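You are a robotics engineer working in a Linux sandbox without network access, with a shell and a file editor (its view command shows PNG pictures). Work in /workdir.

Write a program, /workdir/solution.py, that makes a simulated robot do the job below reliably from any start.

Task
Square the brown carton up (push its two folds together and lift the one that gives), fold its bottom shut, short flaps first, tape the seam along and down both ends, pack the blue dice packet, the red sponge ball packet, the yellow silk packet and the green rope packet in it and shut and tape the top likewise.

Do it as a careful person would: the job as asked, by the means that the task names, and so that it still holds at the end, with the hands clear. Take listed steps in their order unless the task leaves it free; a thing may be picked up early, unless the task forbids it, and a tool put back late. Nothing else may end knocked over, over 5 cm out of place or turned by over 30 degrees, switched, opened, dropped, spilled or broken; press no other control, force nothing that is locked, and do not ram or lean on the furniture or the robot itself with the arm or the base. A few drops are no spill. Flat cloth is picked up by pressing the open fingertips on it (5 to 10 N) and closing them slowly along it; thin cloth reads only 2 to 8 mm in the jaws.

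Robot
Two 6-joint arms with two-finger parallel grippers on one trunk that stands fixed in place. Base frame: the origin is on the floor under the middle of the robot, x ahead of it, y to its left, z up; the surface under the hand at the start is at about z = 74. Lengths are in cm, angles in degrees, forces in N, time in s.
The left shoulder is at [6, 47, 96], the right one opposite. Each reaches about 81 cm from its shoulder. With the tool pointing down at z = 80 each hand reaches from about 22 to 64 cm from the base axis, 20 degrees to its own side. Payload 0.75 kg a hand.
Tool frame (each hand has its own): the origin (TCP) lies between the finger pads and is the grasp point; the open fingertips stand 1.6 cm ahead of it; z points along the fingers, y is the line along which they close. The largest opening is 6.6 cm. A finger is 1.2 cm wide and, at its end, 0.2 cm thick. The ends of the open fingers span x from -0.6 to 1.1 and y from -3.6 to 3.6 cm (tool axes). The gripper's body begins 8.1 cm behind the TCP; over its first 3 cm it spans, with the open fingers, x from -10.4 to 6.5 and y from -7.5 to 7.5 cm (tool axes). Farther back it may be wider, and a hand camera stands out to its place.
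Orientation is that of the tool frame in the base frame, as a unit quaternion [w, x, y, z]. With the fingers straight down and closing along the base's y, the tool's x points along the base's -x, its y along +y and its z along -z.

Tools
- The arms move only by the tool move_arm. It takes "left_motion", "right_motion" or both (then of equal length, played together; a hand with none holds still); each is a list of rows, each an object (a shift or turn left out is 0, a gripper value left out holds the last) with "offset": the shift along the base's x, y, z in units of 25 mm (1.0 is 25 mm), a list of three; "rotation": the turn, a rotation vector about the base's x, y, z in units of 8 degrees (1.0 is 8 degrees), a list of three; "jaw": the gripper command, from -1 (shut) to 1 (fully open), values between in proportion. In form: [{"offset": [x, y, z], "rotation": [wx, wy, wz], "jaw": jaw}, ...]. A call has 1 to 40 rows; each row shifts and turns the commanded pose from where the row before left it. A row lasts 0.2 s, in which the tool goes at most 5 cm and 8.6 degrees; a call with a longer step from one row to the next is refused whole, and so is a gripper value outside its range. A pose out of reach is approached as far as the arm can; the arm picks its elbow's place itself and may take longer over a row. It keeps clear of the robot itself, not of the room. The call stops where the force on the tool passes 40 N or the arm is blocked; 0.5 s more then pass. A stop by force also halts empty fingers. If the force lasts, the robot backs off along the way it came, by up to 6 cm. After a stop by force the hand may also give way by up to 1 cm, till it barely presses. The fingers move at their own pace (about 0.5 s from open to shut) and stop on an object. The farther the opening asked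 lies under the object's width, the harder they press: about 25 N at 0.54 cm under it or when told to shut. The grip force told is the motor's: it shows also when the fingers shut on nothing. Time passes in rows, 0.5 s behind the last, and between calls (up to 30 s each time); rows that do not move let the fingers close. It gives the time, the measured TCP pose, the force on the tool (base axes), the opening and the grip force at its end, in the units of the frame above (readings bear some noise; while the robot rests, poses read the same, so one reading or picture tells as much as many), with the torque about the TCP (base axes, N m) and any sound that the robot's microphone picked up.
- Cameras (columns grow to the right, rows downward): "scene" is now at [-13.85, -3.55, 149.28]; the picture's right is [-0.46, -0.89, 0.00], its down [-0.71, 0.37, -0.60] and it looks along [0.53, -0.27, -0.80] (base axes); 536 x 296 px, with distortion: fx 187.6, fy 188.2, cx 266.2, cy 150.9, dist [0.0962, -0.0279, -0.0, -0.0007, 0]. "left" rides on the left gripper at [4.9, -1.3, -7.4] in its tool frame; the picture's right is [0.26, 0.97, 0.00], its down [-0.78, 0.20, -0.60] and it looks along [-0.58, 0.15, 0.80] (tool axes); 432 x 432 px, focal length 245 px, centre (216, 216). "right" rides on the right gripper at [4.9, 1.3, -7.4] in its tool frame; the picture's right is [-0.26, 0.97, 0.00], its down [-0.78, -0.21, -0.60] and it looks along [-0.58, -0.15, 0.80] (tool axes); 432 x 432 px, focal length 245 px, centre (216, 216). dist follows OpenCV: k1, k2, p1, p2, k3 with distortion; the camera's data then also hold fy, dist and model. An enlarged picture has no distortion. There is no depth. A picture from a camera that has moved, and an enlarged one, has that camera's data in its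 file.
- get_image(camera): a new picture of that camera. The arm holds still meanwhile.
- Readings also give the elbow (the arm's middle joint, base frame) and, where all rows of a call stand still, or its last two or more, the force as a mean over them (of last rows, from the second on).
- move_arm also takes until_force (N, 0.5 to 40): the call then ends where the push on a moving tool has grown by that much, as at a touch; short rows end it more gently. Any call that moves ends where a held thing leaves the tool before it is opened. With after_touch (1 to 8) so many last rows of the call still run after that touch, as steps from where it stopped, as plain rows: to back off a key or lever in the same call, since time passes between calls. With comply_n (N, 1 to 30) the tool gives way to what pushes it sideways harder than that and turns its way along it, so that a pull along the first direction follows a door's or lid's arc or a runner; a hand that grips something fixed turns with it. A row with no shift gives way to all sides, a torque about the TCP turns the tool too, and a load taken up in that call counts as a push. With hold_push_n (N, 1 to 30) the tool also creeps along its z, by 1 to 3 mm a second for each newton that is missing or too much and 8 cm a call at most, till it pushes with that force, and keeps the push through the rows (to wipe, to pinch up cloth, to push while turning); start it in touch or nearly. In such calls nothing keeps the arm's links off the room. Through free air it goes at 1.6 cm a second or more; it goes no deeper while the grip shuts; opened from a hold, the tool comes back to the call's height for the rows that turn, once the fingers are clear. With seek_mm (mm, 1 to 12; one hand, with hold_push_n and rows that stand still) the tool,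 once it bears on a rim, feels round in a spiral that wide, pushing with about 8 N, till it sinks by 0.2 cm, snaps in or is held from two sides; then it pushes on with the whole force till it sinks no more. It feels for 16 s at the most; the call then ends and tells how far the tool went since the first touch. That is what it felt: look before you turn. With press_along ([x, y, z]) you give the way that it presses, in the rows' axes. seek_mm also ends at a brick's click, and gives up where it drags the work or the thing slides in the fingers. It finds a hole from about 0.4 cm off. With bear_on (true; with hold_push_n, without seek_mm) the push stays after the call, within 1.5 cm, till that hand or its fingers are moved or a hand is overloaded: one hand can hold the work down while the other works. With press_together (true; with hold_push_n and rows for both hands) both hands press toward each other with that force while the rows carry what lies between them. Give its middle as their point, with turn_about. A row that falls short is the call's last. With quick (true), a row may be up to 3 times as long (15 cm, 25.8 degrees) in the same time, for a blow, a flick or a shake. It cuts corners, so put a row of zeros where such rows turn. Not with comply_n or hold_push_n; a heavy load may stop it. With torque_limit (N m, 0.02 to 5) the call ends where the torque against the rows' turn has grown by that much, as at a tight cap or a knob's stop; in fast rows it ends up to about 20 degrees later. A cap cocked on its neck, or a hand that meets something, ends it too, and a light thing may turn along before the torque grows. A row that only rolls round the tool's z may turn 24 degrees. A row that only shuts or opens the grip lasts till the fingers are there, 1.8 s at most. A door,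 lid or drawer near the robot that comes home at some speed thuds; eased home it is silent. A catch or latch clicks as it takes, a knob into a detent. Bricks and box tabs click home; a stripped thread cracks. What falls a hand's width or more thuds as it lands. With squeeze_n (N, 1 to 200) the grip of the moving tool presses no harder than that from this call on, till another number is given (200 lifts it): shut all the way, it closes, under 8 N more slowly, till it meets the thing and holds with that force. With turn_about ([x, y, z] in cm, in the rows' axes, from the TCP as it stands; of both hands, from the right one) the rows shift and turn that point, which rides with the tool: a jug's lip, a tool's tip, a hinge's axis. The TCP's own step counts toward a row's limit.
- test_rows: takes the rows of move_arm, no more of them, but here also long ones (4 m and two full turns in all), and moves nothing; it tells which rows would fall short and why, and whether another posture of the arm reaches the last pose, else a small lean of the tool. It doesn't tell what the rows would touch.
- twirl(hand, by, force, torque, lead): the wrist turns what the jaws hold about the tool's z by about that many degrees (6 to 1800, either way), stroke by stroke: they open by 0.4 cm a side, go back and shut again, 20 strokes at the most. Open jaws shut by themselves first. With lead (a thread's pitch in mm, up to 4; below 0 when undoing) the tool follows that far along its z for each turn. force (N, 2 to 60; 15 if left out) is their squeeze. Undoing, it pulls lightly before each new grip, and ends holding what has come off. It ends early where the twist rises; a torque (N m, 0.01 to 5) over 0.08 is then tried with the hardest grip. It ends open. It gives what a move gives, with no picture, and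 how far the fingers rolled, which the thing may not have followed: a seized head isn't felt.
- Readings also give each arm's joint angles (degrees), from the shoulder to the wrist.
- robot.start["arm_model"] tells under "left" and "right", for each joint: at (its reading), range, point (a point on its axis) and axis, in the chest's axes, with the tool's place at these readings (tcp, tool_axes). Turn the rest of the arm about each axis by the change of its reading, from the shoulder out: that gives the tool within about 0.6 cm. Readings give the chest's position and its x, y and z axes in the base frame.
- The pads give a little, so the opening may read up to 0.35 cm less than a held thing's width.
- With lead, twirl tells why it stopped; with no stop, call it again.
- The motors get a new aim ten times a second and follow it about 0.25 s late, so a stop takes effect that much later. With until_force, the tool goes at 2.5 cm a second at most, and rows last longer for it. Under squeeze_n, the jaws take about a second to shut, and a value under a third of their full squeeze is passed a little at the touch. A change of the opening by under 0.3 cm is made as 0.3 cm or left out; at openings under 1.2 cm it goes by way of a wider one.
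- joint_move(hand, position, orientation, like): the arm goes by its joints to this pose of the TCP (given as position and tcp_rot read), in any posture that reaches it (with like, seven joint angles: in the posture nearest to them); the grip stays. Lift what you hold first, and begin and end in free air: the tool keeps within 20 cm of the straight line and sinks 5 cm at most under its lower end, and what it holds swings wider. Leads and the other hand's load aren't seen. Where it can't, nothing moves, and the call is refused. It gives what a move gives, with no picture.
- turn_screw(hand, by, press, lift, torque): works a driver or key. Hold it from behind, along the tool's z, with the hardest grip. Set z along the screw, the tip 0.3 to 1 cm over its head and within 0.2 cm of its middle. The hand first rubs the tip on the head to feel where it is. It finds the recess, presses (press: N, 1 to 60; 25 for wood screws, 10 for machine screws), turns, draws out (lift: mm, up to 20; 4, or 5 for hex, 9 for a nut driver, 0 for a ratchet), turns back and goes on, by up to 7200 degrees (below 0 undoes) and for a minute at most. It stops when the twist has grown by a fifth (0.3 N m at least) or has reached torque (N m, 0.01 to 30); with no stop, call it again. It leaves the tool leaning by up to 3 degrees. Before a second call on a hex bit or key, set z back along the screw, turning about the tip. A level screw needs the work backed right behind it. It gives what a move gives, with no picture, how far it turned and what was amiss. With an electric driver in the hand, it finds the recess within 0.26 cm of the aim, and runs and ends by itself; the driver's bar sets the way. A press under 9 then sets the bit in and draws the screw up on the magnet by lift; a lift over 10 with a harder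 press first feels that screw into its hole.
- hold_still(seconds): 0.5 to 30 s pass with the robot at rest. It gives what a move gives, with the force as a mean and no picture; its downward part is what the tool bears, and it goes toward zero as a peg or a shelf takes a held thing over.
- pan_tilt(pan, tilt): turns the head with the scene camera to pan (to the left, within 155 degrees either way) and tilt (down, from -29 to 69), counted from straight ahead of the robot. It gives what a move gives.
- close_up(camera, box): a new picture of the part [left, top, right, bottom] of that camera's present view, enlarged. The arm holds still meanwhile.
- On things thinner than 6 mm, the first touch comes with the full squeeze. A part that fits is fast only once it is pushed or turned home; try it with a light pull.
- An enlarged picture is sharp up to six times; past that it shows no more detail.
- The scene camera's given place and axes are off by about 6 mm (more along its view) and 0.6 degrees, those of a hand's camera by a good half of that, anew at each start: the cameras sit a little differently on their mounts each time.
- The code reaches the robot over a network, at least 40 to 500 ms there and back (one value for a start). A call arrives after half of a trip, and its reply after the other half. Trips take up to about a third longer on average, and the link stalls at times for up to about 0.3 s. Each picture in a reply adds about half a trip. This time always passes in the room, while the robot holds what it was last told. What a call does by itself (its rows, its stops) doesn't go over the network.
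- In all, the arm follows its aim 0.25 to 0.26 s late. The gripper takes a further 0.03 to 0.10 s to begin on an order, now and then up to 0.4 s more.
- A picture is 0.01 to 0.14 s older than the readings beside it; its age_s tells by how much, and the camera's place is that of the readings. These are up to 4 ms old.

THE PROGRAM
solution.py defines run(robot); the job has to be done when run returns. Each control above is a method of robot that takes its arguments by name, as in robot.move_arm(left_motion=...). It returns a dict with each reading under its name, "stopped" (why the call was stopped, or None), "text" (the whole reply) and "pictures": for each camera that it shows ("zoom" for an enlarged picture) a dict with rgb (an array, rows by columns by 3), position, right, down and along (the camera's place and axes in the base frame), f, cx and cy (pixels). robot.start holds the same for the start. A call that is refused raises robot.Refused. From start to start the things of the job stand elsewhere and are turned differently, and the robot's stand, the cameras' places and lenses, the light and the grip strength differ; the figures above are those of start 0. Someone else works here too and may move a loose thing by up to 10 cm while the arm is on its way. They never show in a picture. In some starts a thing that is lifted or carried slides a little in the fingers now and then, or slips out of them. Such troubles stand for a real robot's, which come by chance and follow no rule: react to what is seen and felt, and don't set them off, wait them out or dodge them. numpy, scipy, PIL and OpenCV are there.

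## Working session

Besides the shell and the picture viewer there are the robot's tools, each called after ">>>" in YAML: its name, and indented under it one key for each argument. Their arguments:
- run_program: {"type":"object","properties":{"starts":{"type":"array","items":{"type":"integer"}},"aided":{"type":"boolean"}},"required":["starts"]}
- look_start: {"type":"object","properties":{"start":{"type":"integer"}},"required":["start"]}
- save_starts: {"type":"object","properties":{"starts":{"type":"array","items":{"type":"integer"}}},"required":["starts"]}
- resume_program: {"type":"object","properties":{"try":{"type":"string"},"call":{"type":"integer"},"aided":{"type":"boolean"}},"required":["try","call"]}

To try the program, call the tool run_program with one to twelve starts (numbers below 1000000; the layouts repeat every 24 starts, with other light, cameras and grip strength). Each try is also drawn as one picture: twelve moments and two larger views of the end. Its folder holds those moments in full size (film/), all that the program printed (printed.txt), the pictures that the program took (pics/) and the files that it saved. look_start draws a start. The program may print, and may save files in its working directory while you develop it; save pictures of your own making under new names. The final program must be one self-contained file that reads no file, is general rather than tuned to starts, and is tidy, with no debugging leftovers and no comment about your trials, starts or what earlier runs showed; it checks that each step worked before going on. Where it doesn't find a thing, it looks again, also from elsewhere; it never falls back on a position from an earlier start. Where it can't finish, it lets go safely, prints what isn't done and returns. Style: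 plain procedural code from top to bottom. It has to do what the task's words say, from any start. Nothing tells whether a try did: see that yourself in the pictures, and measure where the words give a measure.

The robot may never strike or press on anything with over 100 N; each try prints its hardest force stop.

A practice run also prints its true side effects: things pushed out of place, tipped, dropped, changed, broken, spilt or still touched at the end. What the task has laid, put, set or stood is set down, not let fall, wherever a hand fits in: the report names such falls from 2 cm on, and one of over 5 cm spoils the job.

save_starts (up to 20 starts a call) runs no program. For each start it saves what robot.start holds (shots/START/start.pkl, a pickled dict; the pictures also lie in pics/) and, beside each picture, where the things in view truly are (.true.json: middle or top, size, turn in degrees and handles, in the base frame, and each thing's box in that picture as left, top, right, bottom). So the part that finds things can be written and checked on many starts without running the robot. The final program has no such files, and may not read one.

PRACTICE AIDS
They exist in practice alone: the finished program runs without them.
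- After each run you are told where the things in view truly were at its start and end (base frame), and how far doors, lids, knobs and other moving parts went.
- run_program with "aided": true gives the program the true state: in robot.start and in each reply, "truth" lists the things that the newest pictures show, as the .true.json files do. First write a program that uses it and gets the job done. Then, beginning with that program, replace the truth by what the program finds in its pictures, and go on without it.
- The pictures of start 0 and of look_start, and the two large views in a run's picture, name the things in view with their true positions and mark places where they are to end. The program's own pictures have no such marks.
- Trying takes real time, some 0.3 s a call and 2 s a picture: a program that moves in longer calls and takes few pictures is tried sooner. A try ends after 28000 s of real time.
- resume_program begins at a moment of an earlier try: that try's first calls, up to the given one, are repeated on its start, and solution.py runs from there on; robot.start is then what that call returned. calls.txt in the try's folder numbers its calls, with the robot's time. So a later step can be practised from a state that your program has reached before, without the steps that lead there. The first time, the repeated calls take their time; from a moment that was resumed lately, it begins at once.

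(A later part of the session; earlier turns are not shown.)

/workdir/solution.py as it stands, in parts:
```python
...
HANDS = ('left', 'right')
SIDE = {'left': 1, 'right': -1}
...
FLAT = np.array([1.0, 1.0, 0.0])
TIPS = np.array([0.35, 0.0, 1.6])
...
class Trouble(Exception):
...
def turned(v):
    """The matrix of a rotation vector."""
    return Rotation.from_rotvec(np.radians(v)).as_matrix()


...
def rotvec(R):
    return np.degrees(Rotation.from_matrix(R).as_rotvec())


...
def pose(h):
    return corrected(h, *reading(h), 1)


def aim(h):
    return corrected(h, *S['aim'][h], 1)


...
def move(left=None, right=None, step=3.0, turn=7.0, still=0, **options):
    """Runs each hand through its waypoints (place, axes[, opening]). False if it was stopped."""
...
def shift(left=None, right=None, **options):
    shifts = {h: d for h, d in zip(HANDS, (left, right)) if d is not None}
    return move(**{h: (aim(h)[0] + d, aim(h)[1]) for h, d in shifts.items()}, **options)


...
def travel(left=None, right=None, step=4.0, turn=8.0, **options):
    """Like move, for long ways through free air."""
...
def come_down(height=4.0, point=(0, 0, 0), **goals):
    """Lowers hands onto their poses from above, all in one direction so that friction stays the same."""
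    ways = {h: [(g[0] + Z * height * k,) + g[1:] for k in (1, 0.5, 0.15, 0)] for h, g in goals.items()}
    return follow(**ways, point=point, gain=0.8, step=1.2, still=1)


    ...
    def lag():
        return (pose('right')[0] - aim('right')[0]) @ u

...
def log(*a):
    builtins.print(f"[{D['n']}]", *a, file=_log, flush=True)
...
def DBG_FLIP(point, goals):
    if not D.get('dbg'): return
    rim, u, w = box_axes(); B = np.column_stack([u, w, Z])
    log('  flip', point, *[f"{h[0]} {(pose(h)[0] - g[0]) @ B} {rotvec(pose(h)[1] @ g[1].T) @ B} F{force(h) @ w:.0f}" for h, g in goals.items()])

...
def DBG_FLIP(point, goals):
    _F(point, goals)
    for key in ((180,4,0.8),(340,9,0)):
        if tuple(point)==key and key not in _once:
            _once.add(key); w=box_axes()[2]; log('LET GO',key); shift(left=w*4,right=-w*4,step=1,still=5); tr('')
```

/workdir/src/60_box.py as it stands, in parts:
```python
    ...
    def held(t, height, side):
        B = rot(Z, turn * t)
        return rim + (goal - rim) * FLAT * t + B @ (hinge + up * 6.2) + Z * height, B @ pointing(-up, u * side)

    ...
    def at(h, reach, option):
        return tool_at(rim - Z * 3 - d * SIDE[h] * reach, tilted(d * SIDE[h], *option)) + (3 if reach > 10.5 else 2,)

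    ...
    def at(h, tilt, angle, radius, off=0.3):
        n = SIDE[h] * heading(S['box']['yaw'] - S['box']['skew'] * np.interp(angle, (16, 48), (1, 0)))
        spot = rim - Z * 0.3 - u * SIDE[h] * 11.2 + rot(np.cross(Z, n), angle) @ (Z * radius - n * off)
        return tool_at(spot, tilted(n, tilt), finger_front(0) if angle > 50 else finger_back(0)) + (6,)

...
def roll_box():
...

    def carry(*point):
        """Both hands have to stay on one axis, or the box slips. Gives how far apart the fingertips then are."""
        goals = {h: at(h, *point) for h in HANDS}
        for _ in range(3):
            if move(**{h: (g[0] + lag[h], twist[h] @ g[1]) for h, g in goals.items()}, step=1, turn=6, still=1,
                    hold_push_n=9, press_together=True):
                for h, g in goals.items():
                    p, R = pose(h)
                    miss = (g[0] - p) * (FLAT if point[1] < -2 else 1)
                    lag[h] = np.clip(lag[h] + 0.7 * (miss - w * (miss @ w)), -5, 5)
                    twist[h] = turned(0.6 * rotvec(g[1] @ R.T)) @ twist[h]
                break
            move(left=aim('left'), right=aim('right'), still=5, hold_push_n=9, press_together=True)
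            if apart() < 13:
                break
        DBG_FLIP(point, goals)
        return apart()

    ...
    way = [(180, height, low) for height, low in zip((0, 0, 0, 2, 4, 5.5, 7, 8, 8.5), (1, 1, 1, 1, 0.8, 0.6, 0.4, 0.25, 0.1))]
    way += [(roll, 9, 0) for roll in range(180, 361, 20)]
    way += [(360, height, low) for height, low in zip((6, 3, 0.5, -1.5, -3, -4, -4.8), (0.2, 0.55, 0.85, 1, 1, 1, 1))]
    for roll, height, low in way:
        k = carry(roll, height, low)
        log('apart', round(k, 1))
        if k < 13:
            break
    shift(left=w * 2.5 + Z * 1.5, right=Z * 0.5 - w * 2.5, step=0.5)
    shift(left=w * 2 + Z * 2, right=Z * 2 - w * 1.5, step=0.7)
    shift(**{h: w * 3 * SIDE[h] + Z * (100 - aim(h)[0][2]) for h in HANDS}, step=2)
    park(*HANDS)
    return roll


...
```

```bash
cd /workdir; grep "flip (\|STOP\|apart\|dips\|>>\|LET\|box \[\|TROUB\|thud" runs/176_start129/log.txt | cut -c1-130 | awk '/flip \(/{printf "%s ", $0; next} {print}' | sed 's/ l \[.* r \[/ r [/' 
```

```text
[473] dips {'left': 30, 'right': 8}
[480]   flip (180, 0, 1) r [ 0.5  0.1 -0. ] [-0.2  0.8 -1.2] F-10 [480] apart 16.2
[481]   flip (180, 0, 1) r [ 0.5  0.2 -0. ] [-0.1  0.6 -1.1] F-8 [481] apart 16.2
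[482]   flip (180, 0, 1) r [ 0.5  0.3 -0. ] [-0.1  0.4 -0.9] F-14 [482] apart 16.2
[483]   flip (180, 2, 1) r [ 0.5  0.6 -0.4] [-0.1  0.1 -0.9] F-15 [483] apart 16.1
[484]   flip (180, 4, 0.8) r [ 0.4  0.7 -0.1] [-0.3  0.  -1. ] F-16 [484] LET GO (180, 4, 0.8)
[485] apart 17.7
[486]   flip (180, 5.5, 0.6) r [ 0.1  0.8 -0.3] [-0.6  0.7 -0.9] F-21 [486] apart 15.9
[487]   flip (180, 7, 0.4) r [-0.1  0.9 -0.2] [-0.2  0.4 -0. ] F-20 [487] apart 15.9
[488]   flip (180, 8, 0.25) r [-0.2  1.2  0. ] [0.2 0.2 0.6] F-19 [488] apart 15.8
[489]   flip (180, 8.5, 0.1) r [-0.3  1.3  0. ] [-0.3  0.7  0.6] F-18 [489] apart 15.8
[490]   flip (180, 9, 0) r [-0.2  1.4  0. ] [ 0.1 -0.1  0.7] F-14 [490] apart 15.8
[491]   flip (200, 9, 0) r [-0.3  1.5 -0. ] [-0.1  0.4  0.8] F-14 [491] apart 15.8
[492]   flip (220, 9, 0) r [-0.3  1.6  0. ] [-0.1 -0.3  0.8] F-14 [492] apart 15.8
[493]   flip (240, 9, 0) r [-0.1  1.6 -0.2] [-0.4 -0.3  0. ] F-14 [493] apart 15.8
[494]   flip (260, 9, 0) r [ 0.4  1.5 -0.2] [-0.4  0.3 -0.8] F-13 [494] apart 15.8
[495]   flip (280, 9, 0) r [ 0.7  1.3 -0.1] [ 0.  -0.1 -1.5] F-14 [495] apart 16.0
[496]   flip (300, 9, 0) r [ 1.2  0.6 -0.2] [ 0.2 -0.2 -2.8] F-16 [496] apart 15.9
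[497]   flip (320, 9, 0) r [1.1 0.3 0.6] [ 0.8 -0.8 -2.4] F-16 [497] apart 15.7
[498]   flip (340, 9, 0) r [0.5 0.2 0.5] [ 0.9 -0.6 -1.2] F-15 [498] LET GO (340, 9, 0)
[499] apart 18.1
[500]   flip (360, 9, 0) r [-2.4  4.2  0.5] [ 0.3 -0.3  5.5] F-7 [500] apart 8.1
[508] box [ 38.8 -22.6  84.3] -10 fit 0.80 err [-0.1  0.2] 1 skew -2/-2 [-5  1  0  1] [0 0 1 1]
```

```bash
cd /workdir && python3 - <<'P'
s=open('src/60_box.py').read()
a=s.index('    def carry(*point):'); b=s.index('    shift(left=w * 2.5 + Z * 1.5')
new='''    def held():
        """Without the box between them the pressing hands close in on each other."""
        return sum((pose(h)[0] + pose(h)[1] @ TIPS) @ w * SIDE[h] for h in HANDS) > 13

    def carry(*point):
        """Both hands have to stay on one axis, or the box slips. A stop ends their press, so it is renewed."""
        goals = {h: at(h, *point) for h in HANDS}
        press = {'hold_push_n': 9, 'press_together': True}
        for _ in range(3):
            if move(**{h: (g[0] + lag[h], twist[h] @ g[1]) for h, g in goals.items()}, step=1, turn=6, still=1, **press):
                for h, g in goals.items():
                    p, R = pose(h)
                    miss = (g[0] - p) * (FLAT if point[1] < -2 else 1)
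                    lag[h] = np.clip(lag[h] + 0.7 * (miss - w * (miss @ w)), -5, 5)
                    twist[h] = turned(0.6 * rotvec(g[1] @ R.T)) @ twist[h]
                DBG_FLIP(point, goals)
                return
            move(left=aim('left'), right=aim('right'), still=5, **press)
            if not held():
                return

    log('dips', dips)
    travel(**{h: at(h, 180, 17, 1, 4) for h in HANDS})
    come_down(8, **{h: at(h, 180, 0, 1, 1.8) for h in HANDS}, point=TIPS)
    shift(left=-w * 2.3, right=w * 2.3, step=0.5, still=2)
    lag.update({h: aim(h)[0] - at(h, 180, 0, 1)[0] for h in HANDS})
    up = [(0, 1), (0, 1), (0, 1), (2, 1), (4, 0.8), (5.5, 0.6), (7, 0.4), (8, 0.25), (8.5, 0.1)]
    down = [(6, 0.2), (3, 0.55), (0.5, 0.85), (-1.5, 1), (-3, 1), (-4, 1), (-4.8, 1)]
    for roll, height, low in [(180, *p) for p in up] + [(a, 9, 0) for a in range(180, 361, 20)] + [(360, *p) for p in down]:
        carry(roll, height, low)
        if not held():
            break
'''
open('src/60_box.py','w').write(s[:a]+new+s[b:])
P
./final.sh && sed -n '/^def roll_box/,/^def push_flaps_out/p' solution.py; cat src/00_doc.py
```

```text
unused globals []
2206 lines; longest 125
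def roll_box():
    """Lifts the box between the open fingertips of both hands and rolls it over. Gives the roll that it got to.

    Fingertips only hold where they are nearly square to a wall. Near the table the tray leaves the left hand no room
    for that, so there the right one bears the box, and the left one, tilted and a little lower, only presses.
    """
    rim, _, w = box_axes()
    middle = level(rim, TABLE + 10.8)
    lag = {h: np.zeros(3) for h in HANDS}
    twist = {h: np.eye(3) for h in HANDS}

    def placed(h, dip, roll, height, low=0.0, off=0.0):
        height = max(height - 0.03 * dip * low, -4.4) if h == 'left' else height
        place = middle + Z * height + w * SIDE[h] * (7.85 + off)
        return tool_at(place, tilted(-w * SIDE[h], 90 - dip * low, roll * SIDE[h])) + (6.6,)

    dips = {'left': easiest('left', (40, 35, 30), lambda dip: [placed('left', dip, 180, 0, 1, -1.5)]), 'right': 8}

    def at(h, *point):
        return placed(h, dips[h], *point)

    def held():
        """Without the box between them the pressing hands close in on each other."""
        return sum((pose(h)[0] + pose(h)[1] @ TIPS) @ w * SIDE[h] for h in HANDS) > 13

    def carry(*point):
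        """Both hands have to stay on one axis, or the box slips. A stop ends their press, so it is renewed."""
        goals = {h: at(h, *point) for h in HANDS}
        press = {'hold_push_n': 9, 'press_together': True}
        for _ in range(3):
            if move(**{h: (g[0] + lag[h], twist[h] @ g[1]) for h, g in goals.items()}, step=1, turn=6, still=1, **press):
                for h, g in goals.items():
                    p, R = pose(h)
                    miss = (g[0] - p) * (FLAT if point[1] < -2 else 1)
                    lag[h] = np.clip(lag[h] + 0.7 * (miss - w * (miss @ w)), -5, 5)
                    twist[h] = turned(0.6 * rotvec(g[1] @ R.T)) @ twist[h]
                return
            move(left=aim('left'), right=aim('right'), still=5, **press)
            if not held():
                return

    travel(**{h: at(h, 180, 17, 1, 4) for h in HANDS})
    come_down(8, **{h: at(h, 180, 0, 1, 1.8) for h in HANDS}, point=TIPS)
    shift(left=-w * 2.3, right=w * 2.3, step=0.5, still=2)
    lag.update({h: aim(h)[0] - at(h, 180, 0, 1)[0] for h in HANDS})
    up = [(0, 1), (0, 1), (0, 1), (2, 1), (4, 0.8), (5.5, 0.6), (7, 0.4), (8, 0.25), (8.5, 0.1)]
    down = [(6, 0.2), (3, 0.55), (0.5, 0.85), (-1.5, 1), (-3, 1), (-4, 1), (-4.8, 1)]
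    for roll, height, low in [(180, *p) for p in up] + [(a, 9, 0) for a in range(180, 361, 20)] + [(360, *p) for p in down]:
        carry(roll, height, low)
        if not held():
            break
    shift(left=w * 2.5 + Z * 1.5, right=Z * 0.5 - w * 2.5, step=0.5)
    shift(left=w * 2 + Z * 2, right=Z * 2 - w * 1.5, step=0.7)
    shift(**{h: w * 3 * SIDE[h] + Z * (100 - aim(h)[0][2]) for h in HANDS}, step=2)
    park(*HANDS)
    return roll


def turn_over():
    for _ in range(3):
        if roll_box() > 270:
            S['box'].update(rim=level(S['box']['rim'], RIM_UPRIGHT), flaps=np.zeros(4), skew=0.0, strip=False)
        see_box()
        if upright():
            return
    raise Trouble('the box slips from between the hands')


def push_flaps_out():
"""Sets up the flat carton, tapes its bottom, packs the four packets and tapes its top.

The arms and the scene camera are first calibrated against each other. Every step then finds its things
in fresh pictures, and is checked by sight or by feel and tried again if it did not work.
"""
```

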